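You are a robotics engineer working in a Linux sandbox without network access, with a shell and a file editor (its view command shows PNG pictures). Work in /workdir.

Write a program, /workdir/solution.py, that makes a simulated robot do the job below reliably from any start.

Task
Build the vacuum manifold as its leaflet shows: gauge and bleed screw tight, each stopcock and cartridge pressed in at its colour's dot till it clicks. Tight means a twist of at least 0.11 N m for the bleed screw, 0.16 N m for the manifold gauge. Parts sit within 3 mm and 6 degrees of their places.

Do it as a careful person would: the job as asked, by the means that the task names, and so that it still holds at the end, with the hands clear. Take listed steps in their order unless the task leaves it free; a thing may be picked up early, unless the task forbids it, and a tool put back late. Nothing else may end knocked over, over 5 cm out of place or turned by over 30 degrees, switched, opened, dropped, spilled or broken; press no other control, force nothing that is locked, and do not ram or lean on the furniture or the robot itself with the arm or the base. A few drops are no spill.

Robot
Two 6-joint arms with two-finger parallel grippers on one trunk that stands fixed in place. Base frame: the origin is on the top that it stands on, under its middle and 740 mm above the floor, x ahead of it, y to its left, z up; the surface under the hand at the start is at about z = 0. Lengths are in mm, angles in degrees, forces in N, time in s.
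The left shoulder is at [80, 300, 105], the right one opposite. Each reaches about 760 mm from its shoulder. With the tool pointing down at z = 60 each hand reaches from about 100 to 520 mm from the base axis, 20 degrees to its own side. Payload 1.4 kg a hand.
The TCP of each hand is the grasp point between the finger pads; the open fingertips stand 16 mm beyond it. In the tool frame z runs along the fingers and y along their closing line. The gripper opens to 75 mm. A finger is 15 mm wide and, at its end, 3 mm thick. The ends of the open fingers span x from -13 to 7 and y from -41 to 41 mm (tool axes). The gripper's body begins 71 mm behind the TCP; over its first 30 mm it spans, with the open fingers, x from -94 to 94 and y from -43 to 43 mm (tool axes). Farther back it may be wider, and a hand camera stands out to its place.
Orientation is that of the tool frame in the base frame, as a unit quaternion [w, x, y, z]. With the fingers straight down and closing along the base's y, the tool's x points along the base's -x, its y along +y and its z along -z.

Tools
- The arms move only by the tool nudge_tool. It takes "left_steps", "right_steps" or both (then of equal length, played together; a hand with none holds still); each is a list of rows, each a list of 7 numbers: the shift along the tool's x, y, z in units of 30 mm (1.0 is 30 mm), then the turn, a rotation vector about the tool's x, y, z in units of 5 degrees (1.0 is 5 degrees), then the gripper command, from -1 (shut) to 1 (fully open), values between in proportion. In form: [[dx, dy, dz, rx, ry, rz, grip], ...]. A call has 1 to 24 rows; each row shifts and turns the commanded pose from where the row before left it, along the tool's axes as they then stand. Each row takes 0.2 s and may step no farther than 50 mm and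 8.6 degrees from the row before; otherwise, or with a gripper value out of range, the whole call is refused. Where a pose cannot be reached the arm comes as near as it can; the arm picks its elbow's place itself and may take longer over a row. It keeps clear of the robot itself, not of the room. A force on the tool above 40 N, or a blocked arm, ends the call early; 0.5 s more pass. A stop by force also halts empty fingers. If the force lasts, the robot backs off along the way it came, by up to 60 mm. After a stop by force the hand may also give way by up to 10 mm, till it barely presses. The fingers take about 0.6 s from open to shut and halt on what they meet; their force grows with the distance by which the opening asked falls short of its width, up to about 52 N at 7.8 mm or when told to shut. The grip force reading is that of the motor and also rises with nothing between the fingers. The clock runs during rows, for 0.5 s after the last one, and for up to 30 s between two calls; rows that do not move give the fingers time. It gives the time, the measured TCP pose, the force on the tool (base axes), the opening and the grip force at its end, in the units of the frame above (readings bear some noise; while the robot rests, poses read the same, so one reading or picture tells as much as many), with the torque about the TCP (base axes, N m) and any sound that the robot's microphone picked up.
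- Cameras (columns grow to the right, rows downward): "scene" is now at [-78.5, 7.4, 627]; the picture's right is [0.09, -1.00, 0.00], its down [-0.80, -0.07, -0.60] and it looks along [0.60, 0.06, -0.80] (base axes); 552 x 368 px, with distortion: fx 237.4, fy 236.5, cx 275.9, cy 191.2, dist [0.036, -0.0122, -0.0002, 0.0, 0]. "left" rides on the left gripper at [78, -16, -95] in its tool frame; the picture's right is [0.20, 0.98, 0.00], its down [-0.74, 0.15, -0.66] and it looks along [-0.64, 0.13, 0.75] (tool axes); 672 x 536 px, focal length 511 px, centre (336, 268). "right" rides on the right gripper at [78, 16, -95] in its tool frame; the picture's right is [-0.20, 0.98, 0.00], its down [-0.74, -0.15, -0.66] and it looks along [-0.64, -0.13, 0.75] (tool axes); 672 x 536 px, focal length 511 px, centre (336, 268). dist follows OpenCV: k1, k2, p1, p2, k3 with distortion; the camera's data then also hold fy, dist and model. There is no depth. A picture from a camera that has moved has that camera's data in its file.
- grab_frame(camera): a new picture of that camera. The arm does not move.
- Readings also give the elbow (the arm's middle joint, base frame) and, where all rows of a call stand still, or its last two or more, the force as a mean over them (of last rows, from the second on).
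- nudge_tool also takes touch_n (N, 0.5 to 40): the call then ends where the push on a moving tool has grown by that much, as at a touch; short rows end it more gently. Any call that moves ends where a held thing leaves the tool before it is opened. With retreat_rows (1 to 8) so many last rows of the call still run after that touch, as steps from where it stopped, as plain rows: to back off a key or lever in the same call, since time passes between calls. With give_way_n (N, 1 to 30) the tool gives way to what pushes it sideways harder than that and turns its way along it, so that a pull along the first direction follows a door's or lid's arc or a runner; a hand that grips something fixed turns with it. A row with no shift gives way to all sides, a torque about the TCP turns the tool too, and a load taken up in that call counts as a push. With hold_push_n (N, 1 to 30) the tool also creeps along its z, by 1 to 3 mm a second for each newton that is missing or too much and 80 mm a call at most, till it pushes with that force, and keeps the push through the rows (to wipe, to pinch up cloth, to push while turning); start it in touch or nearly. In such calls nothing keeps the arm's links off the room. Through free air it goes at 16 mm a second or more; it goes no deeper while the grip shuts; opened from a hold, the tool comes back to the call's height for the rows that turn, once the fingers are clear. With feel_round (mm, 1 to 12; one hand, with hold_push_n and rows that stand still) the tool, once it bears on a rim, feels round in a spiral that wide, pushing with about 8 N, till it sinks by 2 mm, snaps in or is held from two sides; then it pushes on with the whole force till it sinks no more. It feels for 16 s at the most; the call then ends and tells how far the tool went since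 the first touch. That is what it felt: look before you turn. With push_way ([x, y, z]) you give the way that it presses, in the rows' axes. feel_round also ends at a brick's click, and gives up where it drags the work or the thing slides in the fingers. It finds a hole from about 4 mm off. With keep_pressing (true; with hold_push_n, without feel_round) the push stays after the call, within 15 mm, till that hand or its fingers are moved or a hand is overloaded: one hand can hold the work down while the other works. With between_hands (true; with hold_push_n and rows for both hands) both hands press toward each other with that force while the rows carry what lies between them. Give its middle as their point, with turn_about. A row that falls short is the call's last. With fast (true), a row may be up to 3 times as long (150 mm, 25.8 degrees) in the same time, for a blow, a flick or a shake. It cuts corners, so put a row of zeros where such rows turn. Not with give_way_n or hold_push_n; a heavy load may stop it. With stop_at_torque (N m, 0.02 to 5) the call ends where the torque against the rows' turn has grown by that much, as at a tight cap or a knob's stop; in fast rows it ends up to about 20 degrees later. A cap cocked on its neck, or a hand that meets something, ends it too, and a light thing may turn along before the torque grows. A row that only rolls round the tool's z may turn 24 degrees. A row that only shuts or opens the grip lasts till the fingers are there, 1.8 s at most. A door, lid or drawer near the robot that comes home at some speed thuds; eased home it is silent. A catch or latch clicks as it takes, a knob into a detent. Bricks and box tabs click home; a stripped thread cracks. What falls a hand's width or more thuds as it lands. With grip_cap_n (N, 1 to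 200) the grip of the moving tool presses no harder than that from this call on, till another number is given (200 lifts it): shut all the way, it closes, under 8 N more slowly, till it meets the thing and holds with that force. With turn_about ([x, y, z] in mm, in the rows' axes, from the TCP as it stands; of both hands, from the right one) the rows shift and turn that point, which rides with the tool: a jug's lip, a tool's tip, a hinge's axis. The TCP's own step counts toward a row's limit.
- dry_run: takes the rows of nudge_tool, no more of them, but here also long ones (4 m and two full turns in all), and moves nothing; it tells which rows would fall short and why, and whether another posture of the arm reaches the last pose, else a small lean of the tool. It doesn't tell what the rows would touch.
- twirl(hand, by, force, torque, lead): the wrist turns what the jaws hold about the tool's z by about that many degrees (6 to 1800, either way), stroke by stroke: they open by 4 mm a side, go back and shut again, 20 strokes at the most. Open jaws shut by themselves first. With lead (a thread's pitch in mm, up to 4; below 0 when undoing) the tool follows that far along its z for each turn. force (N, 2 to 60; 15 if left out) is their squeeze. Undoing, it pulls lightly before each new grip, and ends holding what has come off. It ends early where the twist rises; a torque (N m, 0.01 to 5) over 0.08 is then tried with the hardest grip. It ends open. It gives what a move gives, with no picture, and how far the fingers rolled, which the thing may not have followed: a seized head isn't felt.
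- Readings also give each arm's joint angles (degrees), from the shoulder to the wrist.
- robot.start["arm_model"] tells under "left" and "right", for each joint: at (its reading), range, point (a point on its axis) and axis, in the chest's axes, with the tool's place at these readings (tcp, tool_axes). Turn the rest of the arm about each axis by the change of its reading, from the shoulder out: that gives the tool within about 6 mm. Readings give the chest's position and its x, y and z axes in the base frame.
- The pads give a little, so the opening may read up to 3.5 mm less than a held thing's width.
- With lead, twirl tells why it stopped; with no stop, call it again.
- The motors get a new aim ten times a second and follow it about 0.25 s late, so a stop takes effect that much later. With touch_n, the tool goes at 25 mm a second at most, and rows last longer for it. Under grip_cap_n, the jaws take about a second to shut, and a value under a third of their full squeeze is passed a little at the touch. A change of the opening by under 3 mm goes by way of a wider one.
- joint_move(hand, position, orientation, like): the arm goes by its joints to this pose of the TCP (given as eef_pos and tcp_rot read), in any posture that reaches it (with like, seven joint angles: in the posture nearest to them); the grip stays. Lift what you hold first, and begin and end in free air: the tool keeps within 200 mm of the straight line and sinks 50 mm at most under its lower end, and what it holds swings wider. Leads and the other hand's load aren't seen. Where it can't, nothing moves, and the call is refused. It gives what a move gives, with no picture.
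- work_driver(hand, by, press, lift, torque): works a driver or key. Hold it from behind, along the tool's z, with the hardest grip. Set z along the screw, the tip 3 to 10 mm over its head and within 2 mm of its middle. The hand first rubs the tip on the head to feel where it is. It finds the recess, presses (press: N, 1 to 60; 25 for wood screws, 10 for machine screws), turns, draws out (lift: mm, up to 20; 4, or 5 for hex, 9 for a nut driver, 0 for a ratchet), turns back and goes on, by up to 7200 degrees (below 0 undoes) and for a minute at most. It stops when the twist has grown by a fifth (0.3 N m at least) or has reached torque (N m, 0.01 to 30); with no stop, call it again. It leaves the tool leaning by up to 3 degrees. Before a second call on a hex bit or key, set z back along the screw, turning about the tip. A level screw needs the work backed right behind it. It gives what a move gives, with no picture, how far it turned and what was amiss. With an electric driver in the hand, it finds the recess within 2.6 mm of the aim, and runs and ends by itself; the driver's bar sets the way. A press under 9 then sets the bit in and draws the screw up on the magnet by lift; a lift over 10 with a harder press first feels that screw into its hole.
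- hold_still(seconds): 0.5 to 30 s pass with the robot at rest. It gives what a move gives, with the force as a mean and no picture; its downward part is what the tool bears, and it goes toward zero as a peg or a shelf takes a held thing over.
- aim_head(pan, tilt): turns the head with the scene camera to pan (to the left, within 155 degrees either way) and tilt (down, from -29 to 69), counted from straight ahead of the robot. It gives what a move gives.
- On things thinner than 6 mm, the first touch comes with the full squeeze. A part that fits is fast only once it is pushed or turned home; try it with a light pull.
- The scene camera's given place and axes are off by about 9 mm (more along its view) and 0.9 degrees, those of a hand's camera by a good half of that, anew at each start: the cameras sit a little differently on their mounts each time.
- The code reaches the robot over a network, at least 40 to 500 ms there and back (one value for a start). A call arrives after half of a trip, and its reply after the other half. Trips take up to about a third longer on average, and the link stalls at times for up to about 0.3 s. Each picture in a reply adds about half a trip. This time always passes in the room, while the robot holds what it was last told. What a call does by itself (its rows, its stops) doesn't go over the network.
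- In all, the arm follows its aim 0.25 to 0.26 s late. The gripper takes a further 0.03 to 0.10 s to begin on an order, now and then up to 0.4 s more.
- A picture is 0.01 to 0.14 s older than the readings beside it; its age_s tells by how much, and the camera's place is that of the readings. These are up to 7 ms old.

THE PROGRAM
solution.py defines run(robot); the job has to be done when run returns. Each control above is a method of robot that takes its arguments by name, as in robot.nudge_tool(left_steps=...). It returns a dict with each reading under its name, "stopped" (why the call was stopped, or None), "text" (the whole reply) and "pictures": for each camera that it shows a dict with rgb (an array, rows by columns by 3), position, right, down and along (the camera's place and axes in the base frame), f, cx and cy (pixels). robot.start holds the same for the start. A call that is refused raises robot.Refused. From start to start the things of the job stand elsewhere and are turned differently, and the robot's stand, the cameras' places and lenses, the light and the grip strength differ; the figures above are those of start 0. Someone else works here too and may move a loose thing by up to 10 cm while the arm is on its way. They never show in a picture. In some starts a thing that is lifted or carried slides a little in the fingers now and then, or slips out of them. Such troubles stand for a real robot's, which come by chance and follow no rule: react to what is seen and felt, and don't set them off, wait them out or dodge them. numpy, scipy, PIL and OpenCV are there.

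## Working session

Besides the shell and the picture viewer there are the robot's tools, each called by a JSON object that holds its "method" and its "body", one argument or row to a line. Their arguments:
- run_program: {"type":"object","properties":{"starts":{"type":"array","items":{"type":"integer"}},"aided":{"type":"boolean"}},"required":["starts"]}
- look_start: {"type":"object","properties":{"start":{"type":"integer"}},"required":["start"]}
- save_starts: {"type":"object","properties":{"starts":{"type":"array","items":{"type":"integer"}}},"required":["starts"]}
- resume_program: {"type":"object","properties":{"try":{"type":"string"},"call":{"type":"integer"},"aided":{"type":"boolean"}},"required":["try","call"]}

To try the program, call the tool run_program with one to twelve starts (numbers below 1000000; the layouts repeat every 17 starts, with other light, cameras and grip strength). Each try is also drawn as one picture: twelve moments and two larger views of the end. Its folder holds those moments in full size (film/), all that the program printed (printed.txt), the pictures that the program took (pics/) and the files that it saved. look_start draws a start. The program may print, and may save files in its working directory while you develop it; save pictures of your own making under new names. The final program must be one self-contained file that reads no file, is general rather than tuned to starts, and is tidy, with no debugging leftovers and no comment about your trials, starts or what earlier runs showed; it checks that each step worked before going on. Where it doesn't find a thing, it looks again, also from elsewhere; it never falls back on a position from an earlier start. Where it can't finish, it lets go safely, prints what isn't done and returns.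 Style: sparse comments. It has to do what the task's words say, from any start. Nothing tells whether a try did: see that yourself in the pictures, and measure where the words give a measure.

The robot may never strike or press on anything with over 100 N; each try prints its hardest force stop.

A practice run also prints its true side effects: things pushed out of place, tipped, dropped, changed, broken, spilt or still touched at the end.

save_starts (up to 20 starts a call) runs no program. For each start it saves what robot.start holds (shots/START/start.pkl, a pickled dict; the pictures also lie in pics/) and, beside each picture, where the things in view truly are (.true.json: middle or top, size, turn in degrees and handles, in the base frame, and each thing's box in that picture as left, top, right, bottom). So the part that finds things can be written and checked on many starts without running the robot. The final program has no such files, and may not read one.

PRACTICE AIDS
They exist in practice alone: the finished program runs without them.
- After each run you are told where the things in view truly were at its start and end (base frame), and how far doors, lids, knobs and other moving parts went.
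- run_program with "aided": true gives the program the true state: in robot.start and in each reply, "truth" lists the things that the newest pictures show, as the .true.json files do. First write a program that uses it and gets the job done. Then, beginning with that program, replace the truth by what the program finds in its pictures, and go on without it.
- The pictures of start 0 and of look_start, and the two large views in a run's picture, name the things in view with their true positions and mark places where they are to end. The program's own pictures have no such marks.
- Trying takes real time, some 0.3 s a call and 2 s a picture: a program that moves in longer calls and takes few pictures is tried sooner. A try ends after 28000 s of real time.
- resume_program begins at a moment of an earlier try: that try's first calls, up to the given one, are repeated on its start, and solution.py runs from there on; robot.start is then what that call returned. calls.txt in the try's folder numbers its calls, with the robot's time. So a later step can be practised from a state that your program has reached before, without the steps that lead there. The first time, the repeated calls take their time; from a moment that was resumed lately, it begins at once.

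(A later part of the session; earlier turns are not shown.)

```bash
cd /workdir; cat src/d_parts.py src/e_vision.py
```

```text
# ---------------------------------------------------------------- the parts (origins at the middle of the underside)

TABLE, WALL, WHITE, GREY, BLACK = (95, 120, 150), (195, 188, 176), (232, 230, 224), (75, 76, 78), (38, 38, 40)
ORANGE, BEIGE, AMBER, BRASS, STEEL = (240, 115, 30), (205, 188, 150), (135, 55, 30), (140, 95, 25), (125, 132, 142)
COLOURS = {'red': (200, 35, 30), 'yellow': (235, 180, 30), 'green': (35, 130, 50), 'blue': (30, 55, 175)}
PORTS = {colour: 36. * i - 99 for i, colour in enumerate(COLOURS)}
SCREW_PORT, GAUGE_PORT, POCKET = 49., 98., -45.
WELLS = (-54., -18., 18., 54.)


def base_shape():
    s = Shape()
    s.slab(268, 88, 8, 0, 11, GREY, foot=.3, crease=.3)
    for colour, x in PORTS.items():
        s.disc(x, -36.5, 5.2, 11, COLOURS[colour], GREY)
    s.mark(78.1, -36.5, 80.4, 10, 0, 11, WHITE, GREY, step=4)
    s.box(0, 0, 241, 49, 11, 17, GREY)
    s.mark(POCKET, 0, 137.7, 33.6, 0, 18, BLACK, GREY, .3, 6)
    return s


def insert_shape():
    s = Shape()
    s.slab(136, 32, 4, 0, 18, ORANGE, step=3)
    for x in WELLS:
        s.disc(x, 0, 9.45, 16.6, (120, 40, 15), ORANGE, .5)
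    return s


def chamber_shape():
    s = Shape()
    for side in (1, -1):
        s.box(0, 27 * side, 250, 4, 0, 74, (120, 120, 120), pane=Y)
        s.box(123 * side, 0, 4, 58, 0, 74, (120, 120, 120), pane=X)
        pts, out = outline(0, 0, 244.8, 52.8, 0, 5)
        for z in (1.85, 71.8):
            s.add(s.LIMB, pts + Z * z, side * np.cross(Z, out), Z, (72, 76, 78), (115, 135, 148), radius=1.7, thick=3.4)
    return s


def lid_shape():
    s = Shape()
    s.slab(250, 58, 4, 7, 17, WHITE, foot=.3)
    s.box(0, 0, 241, 49, 0, 7, WHITE)
    for colour, x in PORTS.items():
        s.disc(x, -20.8, 5, 17, COLOURS[colour], WHITE)
    return s


def tray_shape(lx, ly, height):
    s = Shape()
    s.slab(lx, ly, 5, 0, height, BEIGE, foot=0)
    return s


def vial_shape():
    s = Shape()
    s.drum(8.35, 0, 55, AMBER, foot=.5)
    return s


def screw_shape():
    s = Shape()
    s.drum(2.75, 1.2, 9, BRASS, top=0, foot=0, step=1)
    s.drum(11, 13.7, 23.7, BLACK)
    return s


def gauge_shape():
    s = Shape()
    s.drum(4.75, 1.5, 9, BRASS, top=0, foot=0, step=1)
    s.drum(7.5, 9, 18, BRASS, top=0, foot=0, limb=0)
    s.drum(20.9, 19.5, 40.2, STEEL, top=0, foot=.4, limb=1)
    s.disc(0, 0, 19, 41.3, WHITE, STEEL, .6)
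    return s


def stopcock_shape(colour):
    s = Shape()
    s.drum(2.9, 1.5, 21, WHITE, top=0, foot=0, limb=.5)
    s.drum(6.5, 21, 46.6, colour)
    s.disc(0, 0, 3.45, 45.6, np.multiply(colour, .3), colour)
    s.box(0, -1, 8, 17, 25, 33, WHITE)
    s.box(0, -13, 3.5, 9, 21.5, 36.5, WHITE)
    return s


def cartridge_shape(colour):
    s = Shape()
    s.drum(3, 0, 12, colour, top=0, foot=0, limb=0)
    s.drum(7.6, 12, 31, WHITE, top=0, foot=0, limb=0)
    s.drum(7.6, 31, 68.9, colour, top=0, foot=0)
    s.band(7.6, 31, WHITE, colour)
    s.drum(10.35, 68.9, 71, colour, limb=0)
    s.disc(0, 0, 6.6, 71, np.multiply(colour, .3), colour)
    return s


def room_shape():
    """Where the hands have no business: the leaflet, the things at the sides and the head's pole."""
    s = Shape()
    s.box(790, 0, 400, 2000, 0, 400, None)
    s.box(400, 680, 800, 400, 0, 110, None)
    s.box(400, -700, 800, 400, 0, 400, None)
    s.drum(45, 0, 600, BLACK)
    return s


ROOM = room_shape()
SHAPES = {'base': base_shape(), 'insert': insert_shape(), 'chamber': chamber_shape(), 'lid': lid_shape(),
          'left tray': tray_shape(92, 152, 22), 'right tray': tray_shape(88, 172, 28),
          'vial': vial_shape(), 'screw': screw_shape(), 'gauge': gauge_shape()}
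SHAPES.update({f'{name} stopcock': stopcock_shape(colour) for name, colour in COLOURS.items()})
SHAPES.update({f'{name} cartridge': cartridge_shape(colour) for name, colour in COLOURS.items()})

STOCK = {
    'left tray': [('vial', (x, y, 4)) for y in (8, 56) for x in (26, -26)]
    + [('screw', (-26, -56, 13)), ('gauge', (26, -56, 13))],
    'right tray': [(f'{c} stopcock', (-24, 44 * i - 66, 7)) for i, c in enumerate(('yellow', 'blue', 'red', 'green'))]
    + [(f'{c} cartridge', (24, 44 * i - 66, 4)) for i, c in enumerate(('green', 'red', 'blue', 'yellow'))]}

MOUNTS = {side: Pose([77.8, -15.9 * s, -95], Rotation.from_matrix(
    np.array([[.2028 * s, .9792, 0], [-.7381, .1528 * s, -.6572], [-.6435, .1333 * s, .7537]]).T).as_matrix())
    for side, s in (('left', 1), ('right', -1))}


@lru_cache(None)
def gripper_shape(side, width):
    s = Shape()
    root, far, tip = (-61.9, 3.2, -45), (-9.35, -.07, 14.5), (2.97, .68, 17.63)
    back, kink, shoulder = (4.17, 3.18, 16.88), (4.48, 7.95, -10.95), (4.87, 20.63, -42)
    waist = [(4.5, 8, -11), (-31, 6, -11), (-31, 1, -11), (4.5, 0, -11)]
    for f in (1, -1):
        def at(p):
            return (np.array(p, float) + Y * width / 2) * [1, f, 1]
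        for a, b, count, outward in ((far, root, 25, (-1, -f, 0)), (far, tip, 8, (0, -f, .3)), (tip, back, 3, Z),
                                     (back, kink, 14, f * Y), (kink, shoulder, 18, f * Y)):
            s.wire(at(a), at(b), np.array(outward, float), (45, 45, 47), (130, 140, 155), count)
        s.hull(at(waist + [(4, 0, 17), (-9.5, 0, 15), (4, 3, 17), (-9.5, 3, 15)]), BLACK)
        s.hull(at(waist + [(x, y, z) for x in (5, -64) for y in (3, 23) for z in (-47, -70)]), BLACK)
    s.box(-44, 0, 100, 130, -150, -66, BLACK, 25)
    s.box(78, MOUNTS[side].p[1], 30, 30, -112, -80, None, 25)
    s.box(45, 0, 70, 40, -135, -105, None, 25)
    return s


# ---------------------------------------------------------------- pictures

def shade(rgb):
    return np.log(np.asarray(rgb, np.float32) + 14)


def contrast(d):
    """Shades with brightness counting less than hue."""
    return d - .55 * d.mean(-1, keepdims=True)


def lookup(image, uv):
    shape = uv.shape[:-1]
    uv = uv.reshape(shape[0], -1, 2).astype(np.float32)
    return cv2.remap(image, uv, None, cv2.INTER_LINEAR, borderMode=cv2.BORDER_REPLICATE).reshape(shape + (-1,))


def stated_pose(data):
    axes = np.array([data['right'], data['down'], data['along']]).T
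    return Pose(data['position'], Rotation.from_matrix(axes).as_matrix())


class Picture:
    def __init__(self, data, camera):
        self.rgb = np.ascontiguousarray(data['rgb']).astype(np.float32)
        self.camera, self.pose = camera, camera.pose
        self.f = np.array([data['f'], data.get('fy', data['f'])])
        self.c = np.array([data['cx'], data['cy']]) - .5
        self.dist = np.array(data.get('dist', np.zeros(5)), float)
        self.size = np.array(self.rgb.shape[1::-1])
        self.blurs = {}

    def blurred(self, sigma):
        if sigma not in self.blurs:
            self.blurs[sigma] = contrast(shade(cv2.GaussianBlur(self.rgb, (0, 0), sigma)))
        return self.blurs[sigma]

    def project(self, pts):
        c = (np.asarray(pts, float) - self.pose.p) @ self.pose.R
        xy = c[..., :2] / np.maximum(c[..., 2:], 1.)
        r2 = np.minimum((xy ** 2).sum(-1, keepdims=True), 3.)
        return xy * (1 + self.dist[0] * r2 + self.dist[1] * r2 * r2) * self.f + self.c

    def rays(self, uv):
        xy = seen = (np.asarray(uv, float) - self.c) / self.f
        for _ in range(4):
            r2 = (xy ** 2).sum(-1, keepdims=True)
            xy = seen / (1 + self.dist[0] * r2 + self.dist[1] * r2 * r2)
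        return unit(np.concatenate([xy, np.ones_like(xy[..., :1])], -1) @ self.pose.R.T)

    def inside(self, uv, margin=3):
        return ((uv > margin) & (uv < self.size - 1 - margin)).all(-1)

    def flow(self, pts, centre):
        """Pixel motion of the points for a small motion about the centre: n by 2 by 6."""
        uv = self.project(pts)
        shift = np.stack([self.project(pts + .01 * e) - uv for e in np.eye(3)], -1) / .01
        turn = np.stack([np.cross(e, pts - centre) for e in np.eye(3)], -1) * DEG
        return np.concatenate([shift, shift @ turn], -1)


def facing_edges(shape, pose, eye):
    """The edge points of one shape that show from the eye if nothing hides them, in the outer frame."""
    e = shape.edges
    eye = pose.inv() @ eye
    p, a, b, kind = e['p'].copy(), e['a'], e['b'].copy(), e['kind']
    limb, rim = kind == Shape.LIMB, kind == Shape.RIM
    tangent = unit(np.cross(a, b))
    to_eye = eye - p[limb]
    to_eye -= a[limb] * (to_eye * a[limb]).sum(1, keepdims=True)
    c = np.minimum(e['radius'][limb] / np.linalg.norm(to_eye, axis=1), .99)[:, None]
    b[limb] = unit(to_eye) * c + np.cross(a[limb], unit(to_eye)) * np.sqrt(1 - c * c)
    p[limb] += b[limb] * e['radius'][limb, None]
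    tangent[limb] = a[limb]
    view = unit(eye - p)
    front_a, front_b = (a * view).sum(1), (b * view).sum(1)
    crease = rim & (front_a > 0) & (front_b > 0)
    weight = e['weight'] * np.where(crease, e['crease'] * (np.minimum(front_a, front_b) > .15), 1)
    keep = np.where(rim, np.maximum(front_a, front_b) > 0, (kind != Shape.MARK) | (front_a > .15)) & (weight > 0)
    inner, outer = e['inner'].copy(), e['outer'].copy()
    inner[(rim & (front_a < .05) | limb) & (outer[:, 0] < 0) & (inner[:, 2] != STEEL[2])] *= .8
    outer[crease] = inner[crease] * .7
    outward = np.where((rim & ~crease)[:, None], a + b, b)
    found = dict(pts=pose @ p, tangent=tangent @ pose.R.T, outward=outward @ pose.R.T, inner=inner, outer=outer,
                 weight=weight, owner=e['owner'], thick=e['thick'], index=np.arange(len(p)))
    return {k: v[keep] for k, v in found.items()}


class Edges:
    """The edge points that a picture should show of some (shape, pose) pairs among the others."""

    def __init__(self, pic, members, others, limit=None):
        eye = pic.pose.p
        parts = [facing_edges(shape, pose, eye) for shape, pose in members]
        self.member = np.concatenate([np.full(len(part['pts']), i) for i, part in enumerate(parts)])
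        for key in parts[0]:
            setattr(self, key, np.concatenate([part[key] for part in parts]))
        self.uv = pic.project(self.pts)
        normal = unit(pic.project(self.pts + .1 * self.tangent) - self.uv)[:, ::-1] * [1, -1]
        self.normal = normal * np.sign(((pic.project(self.pts + .1 * self.outward) - self.uv) * normal).sum(1))[:, None]
        self.reach = np.linalg.norm(self.pts - eye, axis=1)
        self.keep(pic.inside(self.uv, 5) & ((self.pts - eye) @ pic.pose.R[:, 2] > 30))
        rays = pic.rays(np.vstack([self.uv + s * self.normal for s in (0, 3, -3)]))
        hidden, nearest = np.zeros(self.n, bool), np.full(self.n, np.inf)
        ground = eye - rays[self.n:2 * self.n] * eye[2] / np.minimum(rays[self.n:2 * self.n, 2:], -1e-3)
        behind = np.where((ground[:, :1] < 600) & (np.abs(ground[:, 1:2]) < 560), TABLE, WALL).astype(float)
        for m, (shape, pose) in enumerate(members + others):
            origin, local = pose.inv() @ eye, rays @ pose.R
            own = self.member == m
            for i, solid in enumerate(shape.solids):
                if solid.colour is not None:
                    t = np.where(own & (self.owner == i), np.inf, solid.hit(origin, local).reshape(3, -1))
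                    hidden |= np.where(own, t[0] < self.reach - 1.5, (t[0] < self.reach - 2) | (t.min(0) < self.reach - 6))
                    behind[t[1] < nearest] = solid.colour
                    nearest = np.minimum(nearest, t[1])
        self.step = contrast(shade(self.inner) - shade(np.where(self.outer[:, :1] < 0, behind, self.outer)))
        self.half = self.thick / 2 * pic.f[0] / self.reach
        self.shiny = (self.inner[:, 2] == STEEL[2]) | (self.outer[:, 2] == STEEL[2])
        self.keep(~hidden & (self.shiny | (np.linalg.norm(self.step, axis=1) > .13)))
        if limit and self.n > limit:
            self.keep(np.linspace(0, self.n - 1, limit).astype(int))

    def keep(self, which):
        for key, value in list(vars(self).items()):
            if isinstance(value, np.ndarray):
                setattr(self, key, value[which])
        self.n = len(self.pts)

    def match(self, inside, outside):
        """How well the shades across each edge agree with what is expected there, from 0 to 1."""
        size = np.linalg.norm(self.step, axis=1)[:, None] + 1e-6
        seen = inside - outside
        strength = np.sqrt(np.einsum('ngk,ngk->ng', seen, seen))
        along = np.maximum(np.einsum('ngk,nk->ng', seen, self.step.astype(np.float32)) / size, 0)
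        cos = along / (strength + .02)
        return np.where(self.shiny[:, None], .8 * np.tanh((strength / .12) ** 2), cos * cos * cos * np.tanh(along / (.3 * size + .03)))

    def score(self, pic, shifts, scale):
        """Mean agreement for each of many guesses; shifts is points by guesses by 2."""
        image = pic.blurred(scale * .6)
        uv = self.uv[:, None] + shifts
        inward = (self.normal * np.minimum(scale, self.half)[:, None])[:, None]
        score = self.match(lookup(image, uv - inward), lookup(image, uv + self.normal[:, None] * scale))
        return self.weight @ np.where(pic.inside(uv), score, .15) / self.weight.sum()

    def profiles(self, pic, span):
        """Offset along its normal and quality of each candidate edge near each point."""
        s = np.arange(-2 * span - 4, 2 * span + 5) / 2
        uv = self.uv[:, None] + s[None, :, None] * self.normal[:, None]
        side = self.normal[:, None, ::-1] * [1, -1]
        rgb = sum(lookup(pic.rgb, uv + k * side) for k in (-1, 0, 1)) / 3
        level = contrast(shade(rgb))
        quality = self.match(level[:, 1:-7], level[:, 7:-1])
        strength = np.linalg.norm(rgb[:, 1:-5] - rgb[:, 5:-1], axis=-1)
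        left, mid, right = strength[:, :-2], strength[:, 1:-1], strength[:, 2:]
        peak = (mid >= left) & (mid > right)
        offset = s[4:-4] + .25 * (left - right) / np.where(peak, left - 2 * mid + right, -1)
        return np.where(peak, offset, 0), np.where(peak, quality, 0)


def search(pic, edges, centre, cov, rng):
    """The small motion that brings the edges onto the picture, sought over the whole spread cov."""
    root = np.linalg.cholesky(cov)
    basis = pic.flow(edges.pts, centre) @ root
    _, sizes, axes = np.linalg.svd(basis.reshape(-1, 6) / np.sqrt(edges.n), full_matrices=False)
    basis = (basis @ axes.T).astype(np.float32)
    guesses, spread = np.zeros((1, 6)), np.full(6, 1.3)
    for i, scale in enumerate([s for s in (8, 4.5, 2.5) if sizes[0] > .8 * s] + [1.5]):
        for count in (3000, 700) if i == 0 and scale > 4 else (500, 300):
            tries = guesses[rng.integers(len(guesses), size=count)] + rng.normal(size=(count, 6)) * spread
            tries[:len(guesses)] = guesses
            shifts = (basis @ tries.T.astype(np.float32)).transpose(0, 2, 1)
            guesses = tries[np.argsort(.002 * (tries ** 2).sum(1) - edges.score(pic, shifts, scale))[:12]]
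            spread = np.minimum(.6 * scale / np.maximum(sizes, 1e-6), .6)
    return root @ axes.T @ guesses[0]


class Fit:
    """Fits (shape, pose) pairs as one rigid thing to a picture, near where they are expected."""

    def __init__(self, pic, members, others, cov, rng):
        self.origin, self.members = members[0][1], members
        self.motion, self.share, self.count, self.surprise = np.zeros(6), 0., 0, 0.
        self.edges = Edges(pic, members, others, 160)
        self.in_view = self.edges.n >= 12
        if not self.in_view:
            return
        cov = cov + 1e-6 * np.eye(6)
        prior = np.linalg.inv(cov)
        self.motion = search(pic, self.edges, self.origin.p, cov, rng)
        for span, sigmas in ((7, (2.5, 2, 1.5, 1.2)), (4, (1.5, 1.1, .8, .7, .7))):
            change = self.pose @ self.origin.inv()
            self.edges = Edges(pic, [(shape, change @ pose) for shape, pose in members], others)
            if self.edges.n < 12:
                self.share = 0.
                return
            self.refine(pic, prior, span, sigmas)
        self.surprise = float(self.motion @ prior @ self.motion)

    @property
    def pose(self):
        return self.origin.moved(self.motion)

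    def refine(self, pic, prior, span, sigmas):
        edges = self.edges
        offset, quality = edges.profiles(pic, span)
        J = np.einsum('nk,nkj->nj', edges.normal, pic.flow(edges.pts, self.pose.p))
        step, rows = np.zeros(6), np.arange(edges.n)
        for sigma in sigmas:
            chance = quality * np.exp(-((offset - (J @ step)[:, None]) / sigma) ** 2 / 3)
            best = chance.argmax(1)
            self.offsets, sure = offset[rows, best], chance[rows, best]
            w = edges.weight * sure / (sure + .08)
            self.weights = w = w / np.sqrt(1 + w.sum() / 40) / .6 ** 2
            self.info, pull = J.T @ (w[:, None] * J), J.T @ (w * self.offsets)
            step = np.linalg.solve(self.info + prior, pull - prior @ self.motion)
        self.pull = pull + self.info @ self.motion
        self.motion = self.pose.moved(step).minus(self.origin)
        self.seen = sure > .2
        self.share, self.count = float(edges.weight @ self.seen / edges.weight.sum()), int(self.seen.sum())
```

```bash
cd /workdir; cat src/f_world.py src/g_hand.py
```

```text
# ---------------------------------------------------------------- what is known of the room

class Trouble(Exception):
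    pass


class Body:
    """A thing with an uncertain pose in the frame of its parent."""

    def __init__(self, world, kind, parent=None, local=None, spread=np.zeros(6)):
        self.world, self.kind, self.parent, self.local = world, kind, parent, local or Pose()
        self.name = kind
        world.join(self, np.diag(np.square(spread)))

    @property
    def shape(self):
        return SHAPES[self.kind]

    @property
    def pose(self):
        return self.parent.pose @ self.local if self.parent else self.local

    def sensitivity(self):
        """How the pose in the room depends on the errors of all estimates."""
        if not self.parent:
            return np.eye(len(self.world.cov))[self.slot]
        R = self.parent.pose.R
        H = shift_twist(R @ self.local.p) @ self.parent.sensitivity()
        H[:, self.slot] = turn_twist(R)
        return H

    def correct(self, d):
        self.local = self.local.moved(d)

    def put(self, parent, local, spread):
        """Forgets the old pose; the spread is given in the parent's axes."""
        self.parent, self.local = parent, local
        cov = self.world.cov
        cov[self.slot] = cov[:, self.slot] = 0
        self.loosen(spread)

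    def loosen(self, spread, height=0.):
        """Allows for a further motion about the point at this height on the thing's axis."""
        A = shift_twist(-height * self.local.R[:, 2])
        self.world.cov[self.slot, self.slot] += A @ np.diag(np.square(spread)) @ A.T

    def pass_to(self, parent):
        """Stays where it is, but goes with another parent from now on."""
        world, at = self.world, parent.pose if parent else Pose()
        F = np.eye(len(world.cov))
        F[self.slot] = turn_twist(at.R.T) @ world.relative(self, parent)
        world.cov = F @ world.cov @ F.T
        self.parent, self.local = parent, at.inv() @ self.pose

    def pinch(self, height, round_):
        """Takes in that the thing lies square between the pads of its parent, held at this height."""
        axis, across = self.local.R[:, 2], self.local.R[:, 1]
        H, miss = np.zeros((6, 6)), np.zeros(6)
        H[0], miss[0] = shift_twist(height * axis)[1] / .2, -(self.local @ (Z * height))[1] / .2
        for row, v in enumerate([axis] if round_ else [axis, np.cross(across, axis)], 1):
            H[row, 3:], miss[row] = np.cross(v, Y) / .4, -v[1] / DEG / .4
        self.world.update(np.eye(len(self.world.cov))[self.slot], H.T @ H, H.T @ miss)

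    def family(self):
        return [self] + [b for child in self.world.things if child.parent is self for b in child.family()]


class World:
    """One Kalman filter over the things, the cameras and the errors of the arms."""

    def __init__(self):
        self.cov = np.zeros((0, 0))
        self.members, self.things, self.arms = [], [], []
        self.rng = np.random.default_rng(0)

    def join(self, member, cov):
        member.slot = slice(len(self.cov), len(self.cov) + len(cov))
        self.cov = block_diag(self.cov, cov) if len(self.cov) else cov
        self.members.append(member)

    def add(self, kind, parent, local, spread):
        self.things.append(Body(self, kind, parent, local, spread))
        return self.things[-1]

    def relative(self, body, other):
        H = body.sensitivity()
        return H - shift_twist(body.pose.p - other.pose.p) @ other.sensitivity() if other else H

    def doubt(self, body, other):
        H = self.relative(body, other)
        return H @ self.cov @ H.T

    def update(self, H, info, pull):
        cross = self.cov @ H.T
        gain = cross @ np.linalg.inv(np.eye(6) + info @ H @ cross)
        self.cov = self.cov - gain @ info @ cross.T
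        self.cov = (self.cov + self.cov.T) / 2
        change = gain @ pull
        for member in self.members:
            member.correct(change[member.slot])

    def scene(self, without=()):
        return [(b.shape, b.pose) for b in self.things + self.arms if b not in without]

    def fit(self, pic, group, slack=np.zeros(6)):
        """Fits the things of the group, as one with the first, to the picture."""
        pic.pose = pic.camera.pose
        cov = self.doubt(group[0], pic.camera) + np.diag(np.square(slack) + [.04, .04, .04, .002, .002, .002])
        return Fit(pic, [(b.shape, b.pose) for b in group], self.scene(group), cov, self.rng)

    def accept(self, pic, body, fit):
        floor = np.diag([.15, .15, .15, .05, .05, .05]) ** 2
        soften = np.linalg.inv(np.eye(6) + fit.info @ floor)
        self.update(self.relative(body, pic.camera), soften @ fit.info, soften @ fit.pull)

    def see(self, pic, group, need=.55):
        """Corrects the estimates from the picture if it shows the group where it is expected."""
        fit = self.fit(pic, group)
        fit.good = fit.share > need and fit.count >= 14 and fit.surprise < 45
        if fit.good:
            self.accept(pic, group[0], fit)
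        return fit

    def clearance(self, pts, without=()):
        """Distance of each point from the nearest thing."""
        gap = np.minimum(pts[:, 2], ROOM.gap(pts))
        for body in self.things + self.arms:
            if body not in without:
                local = body.pose.inv() @ pts
                near = np.linalg.norm(local, axis=1) < np.linalg.norm(body.shape.skin, axis=1).max() + 40
                if near.any():
                    gap[near] = np.minimum(gap[near], body.shape.gap(local[near]))
        return gap


# ---------------------------------------------------------------- an arm

LAG = np.array([.3, .68, .5, .42, .45, .38])
STIFFNESS = np.array([80., 80, 80, 10, 10, 10]) * DEG
OPEN = 75.


class Arm:
    """Moves one arm and tells where its tool truly is.

    The errors are, six each: joint offsets, backlash, sag under weight, the stand, the tool, and a
    rest that fades as the arm moves.
    """
    REST = np.array([.45, .45, .45, .1, .1, .1])

    def __init__(self, robot, world, side):
        self.robot, self.world, self.side = robot, world, side
        self.sign = s = 1 if side == 'left' else -1
        self.chain = Chain(robot.start, side)
        self.errors = np.array([[0, .35, .1, 0, 0, 0], [-.165, -.05, -.01, -.04, -.08, -.05], [0, .04, .03, .45, .55, 0],
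                                [2, 0, -3, -.1, -1.05, 0], [.7, .43 * s - .12, -.9, -.16 * s, 0, 0], [0] * 6])
        root = np.diag(np.r_[.5, .5, .5, 2.8, 1.6, 2, [.05] * 6, .01, .02, .02, .15, .15, .05,
                             2, 2, 2, .2, .35, .01, .6, .6, .6, .3, .3, .3, self.REST])
        root[18, 3] = 4.1 * root[3, 3]
        world.join(self, root @ root.T)
        world.arms.append(self)
        self.camera = Body(world, 'camera', self, MOUNTS[side], [4.5, 4, 5, .5, .5, .5])
        self.q = np.array(robot.start[side + '_joint angles'])[JOINTS]
        self.sense = np.zeros(6)
        self.note(robot.start)
        self.aim, self.lag = self.q.copy(), np.zeros(6)
        self.opening, self.held, self.weight = OPEN, None, 0.

    @property
    def shape(self):
        return gripper_shape(self.side, round(self.width))

    @property
    def pose(self):
        return self.model(self.q)

    def model(self, q):
        offset, backlash, sag, stand, tool, rest = self.errors
        hub = Pose(self.chain.points[0])
        flange = self.chain.forward(q + offset + backlash * self.sense + sag * self.chain.weight_torques(q))
        return (hub.moved(stand) @ hub.inv() @ flange @ Pose().moved(tool)).moved(rest)

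    def sensitivity(self):
        pose, J = self.chain.jacobian(self.q + self.errors[0])
        H = np.zeros((6, len(self.world.cov)))
        H[:, self.slot] = np.hstack([J, J * self.sense, J * self.chain.weight_torques(self.q),
                                     shift_twist(pose.p - self.chain.points[0]), turn_twist(pose.R), np.eye(6)])
        return H

    def correct(self, d):
        self.errors = self.errors + d.reshape(6, 6)

    def note(self, reply):
        w, *xyz = reply[self.side + '_tcp_rot']
        read = Pose(reply[self.side + '_eef_pos'], Rotation.from_quat([*xyz, w]).as_matrix())
        self.moved_to(self.chain.inverse(read, np.array(reply[self.side + '_joint angles'])[JOINTS])[0])
        self.width = reply[self.side + '_gripper_width']
        self.reply = reply

    def moved_to(self, q):
        step = q - self.q
        self.sense = np.clip(self.sense + step / .3, -1, 1)
        self.q = q
        keep = np.exp(-norm(step) / 12)
        rest, cov = slice(self.slot.stop - 6, self.slot.stop), self.world.cov
        self.errors[5] *= keep
        cov[rest] *= keep
        cov[:, rest] *= keep
        cov[rest, rest] += np.diag((1 - keep * keep) * self.REST ** 2)

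    def picture(self):
        data = self.robot.grab_frame(camera=self.side)['pictures'][self.side]
        return Picture(data, self.camera)

    def solve(self, goal, seed=None, margin=1.5):
        """Joint angles that bring the true tool to the goal, or None."""
        if seed is None:
            way = goal.p - self.chain.points[0]
            seed = np.array([np.arctan2(way[1], way[0]) / DEG, 25, 75, 70, 90, 0])
        q, left = self.chain.inverse(goal, seed, margin - 6)
        if left < 25:
            q, left = self.chain.inverse(goal, np.clip(q, *self.chain.range.T), margin, self.model)
        return q if left < .3 else None

    def reach(self, goal):
        q = self.solve(goal, self.q, 1.)
        if q is None:
            raise Trouble(f'the {self.side} arm cannot reach {goal.p.round()}')
        return q

    def strain(self, q, force, point=None, torque=(0, 0, 0)):
        """How far the joints must be aimed beyond q to press with a force (N) at a point."""
        pose, J = self.chain.jacobian(q + self.errors[0])
        lever = np.zeros(3) if point is None else point - self.model(q).p
        moment = np.cross(lever, force) / 1000 + torque
        return (J[:3].T @ force / DEG / 1000 + J[3:].T @ moment) / STIFFNESS

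    def carrying(self, q):
        return self.strain(q, Z * self.weight) if self.weight else np.zeros(6)

    def command(self, aims, openings=None, **options):
        """Sends the motors through these joint aims, one row each."""
        openings = [self.opening] * len(aims) if openings is None else openings
        aims = [np.clip(q, *(self.chain.range + [.2, -.2]).T) for q in aims]
        rows, pose = [], self.chain.forward(self.aim)
        for q, opening in zip(aims, openings):
            goal = self.chain.forward(q)
            step = pose.inv() @ goal
            count = int(max(norm(step.p) / 45, norm(rotvec(step.R)) / 8)) + 1
            for part in [self.chain.forward(self.aim + (q - self.aim) * (i + 1) / count) for i in range(count)]:
                step, pose = pose.inv() @ part, part
                rows.append([float(v) for v in (*step.p / 30, *rotvec(step.R) / 5, 2 * opening / OPEN - 1)])
            self.aim = q
        self.opening = openings[-1]
        self.heard = ''
        for i in range(0, len(rows), 24):
            self.note(self.robot.nudge_tool(**{self.side + '_steps': rows[i:i + 24]}, **options))
            self.heard += self.reply['text']
            if self.reply['stopped']:
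                self.aim, self.lag = self.q.copy(), np.zeros(6)
                return False
        return True

    def follow(self, path, extra=0., **options):
        """Goes through the joint angles of the path, aiming ahead by what friction holds back."""
        aims, last = [], self.q
        for q in path:
            self.lag = np.where(np.abs(q - last) > .02, np.sign(q - last) * LAG, self.lag)
            aims.append(q + self.lag + self.carrying(q) + extra)
            last = q
        return self.command(aims + aims[-1:], **options)

    def paced(self, corners, speed):
        """Joint angles for each row along the corners, eased at both ends; speed is in mm a row."""
        corners = np.array(corners)
        poses = [self.chain.forward(q) for q in corners]
        legs = [max(norm(a.minus(b) * [1, 1, 1, 0, 0, 0]), 4.5 * norm(a.minus(b)[3:]), 5 * np.abs(qa - qb).max(), 1e-6)
                for a, b, qa, qb in zip(poses, poses[1:], corners, corners[1:])]
        count = int(sum(legs) / speed) + (3 if sum(legs) > speed else 1)
        weights = np.minimum(np.minimum(np.arange(count) + 1, count - np.arange(count)), 3)
        along = np.cumsum(weights) / weights.sum() * sum(legs)
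        return list(np.array([np.interp(along, np.r_[0, np.cumsum(legs)], column) for column in corners.T]).T)

    def line(self, goal, speed=12., extra=0.):
        start = self.pose
        way = goal.minus(start)
        count = int(max(norm(way[:3]) / 15, norm(way[3:]) / 5)) + 1
        corners = [self.q] + [self.reach(start.moved(way * (i + 1) / count)) for i in range(count)]
        return self.follow(self.paced(corners, speed), extra)

    def settle(self, goal, point=None, within=.6, tries=4):
        """Works a point of the tool to its place against the friction; the wrist makes the last steps."""
        point = np.zeros(3) if point is None else point
        for attempt in range(tries + 1):
            pose = self.pose
            miss = goal @ point - pose @ point
            turn = goal.minus(pose)[3:]
            if norm(miss * [1, 1, .4]) < within and norm(turn) < 1 or attempt == tries:
                return norm(miss[:2])
            J = shift_twist(pose.R @ point) @ self.chain.jacobian(self.q + self.errors[0])[1]
            scale = np.array([1, 1, .4, .7, .7, .7])
            A = J * scale[:, None]
            step = np.linalg.solve(A.T @ A + np.diag([1.5, 1.5, 1.5, .1, .1, .1]), A.T @ (np.r_[miss, turn] * scale))
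            if norm(miss) > 3 or norm(turn) > 1.2:
                step = np.linalg.solve(J, np.r_[miss, turn])
            self.shift(step)

    def shift(self, step):
        moving, rest = np.abs(step) > .05, self.q + self.carrying(self.q)
        lag = np.sign(step) * np.maximum(LAG * .9, np.sign(step) * (self.aim - rest))
        aim = np.where(moving, rest + step + lag, self.aim)
        self.lag = np.where(moving, np.sign(step) * LAG, self.lag)
        return self.command([aim, aim])

    def grip(self, opening):
        self.command([self.aim] * 3, [float(np.clip(opening, 0, OPEN))] * 3)

    def gaps(self, path, without=(), width=None):
        """Clearance of the hand and its load at each of these joint angles."""
        skin = gripper_shape(self.side, round(width or self.width)).skin
        load = self.held.family() if self.held else []
        if load:
            skin = np.vstack([skin, self.held.local @ self.held.shape.skin])
        pts = np.array([self.model(q) @ skin for q in path])
        gaps = self.world.clearance(pts.reshape(-1, 3), [self, *load, *without]).reshape(len(path), -1).min(1)
        return np.minimum(gaps, [self.own_gap(q, skin) for q in path])

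    def own_gap(self, q, skin):
        """Clearance of points of the tool from the arm's own foot and upper arm."""
        frames = self.chain.links(q)
        pts = frames[-1] @ (self.chain.tool @ skin)
        foot, shoulder, elbow = (f @ p for f, p in zip(frames, self.chain.points[:3]))
        gaps = []
        for a, b in ((foot * [1, 1, 0], shoulder), (shoulder, elbow)):
            along = np.clip((pts - a) @ (b - a) / norm(b - a) ** 2, 0, 1)
            gaps.append(np.linalg.norm(pts - a - along[:, None] * (b - a), axis=1).min())
        return min(gaps) - 58

    def route(self, goal, margin):
        """Corners of a clear way to the goal in joint space."""
        ends = np.array([self.q, goal])
        end_gaps = np.minimum(self.gaps(ends), margin) - 1.5
        end_points = np.array([self.model(q).p for q in ends])
        rng, limits = self.world.rng, (self.chain.range + [2, -2]).T
        lift = np.array([0, -.6, .5, .1, 0, 0])
        ways = [[]] + [[q + lift * a for q, a in zip(ends, pair)] for pair in itertools.product((0, 5, 10, 16, 24), repeat=2)]
        ways.sort(key=lambda way: sum(norm(v - q) for v, q in zip(way, ends)))
        for size in np.linspace(4, 22, 120):
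            ways.append([q + lift * size * rng.uniform(0, 1.5) + rng.normal(size=6) * size * .4 for q in ends])
        best = None
        for way in ways:
            corners = [self.q, *(np.clip(q, *limits) for q in way), goal]
            path = self.paced(corners, 14)
            points = np.array([self.chain.forward(q + self.errors[0]).p for q in path])
            away = np.linalg.norm(points[:, None] - end_points, axis=2)
            spare = (self.gaps(path) - np.minimum((end_gaps + .25 * np.maximum(away - 12, 0)).min(1), margin)).min()
            if spare >= 0:
                return corners
            if best is None or spare > best[0]:
                best = spare, corners
        if best[0] < -.6 * margin:
            raise Trouble(f'no clear way for the {self.side} arm')
        return best[1]

    def travel(self, goal, margin=22., speed=30.):
        """Goes round everything to a pose or to joint angles."""
        q = self.solve(goal) if isinstance(goal, Pose) else goal
        if q is None:
            raise Trouble(f'the {self.side} arm cannot reach {goal.p.round()}')
        if not self.follow(self.paced(self.route(q, margin), speed)):
            raise Trouble(f'the {self.side} arm was stopped: {self.reply["stopped"]}')
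        self.restate()

    def restate(self):
        """Gives the motors their aim outright, so that the errors of relative rows do not add up."""
        pose = self.chain.forward(self.aim)
        x, y, z, w = Rotation.from_matrix(pose.R).as_quat().tolist()
        try:
            self.note(self.robot.joint_move(hand=self.side, position=pose.p.tolist(), orientation=[w, x, y, z],
                                            like=np.insert(self.aim, 2, 0).tolist()))
        except self.robot.Refused:
            pass
```

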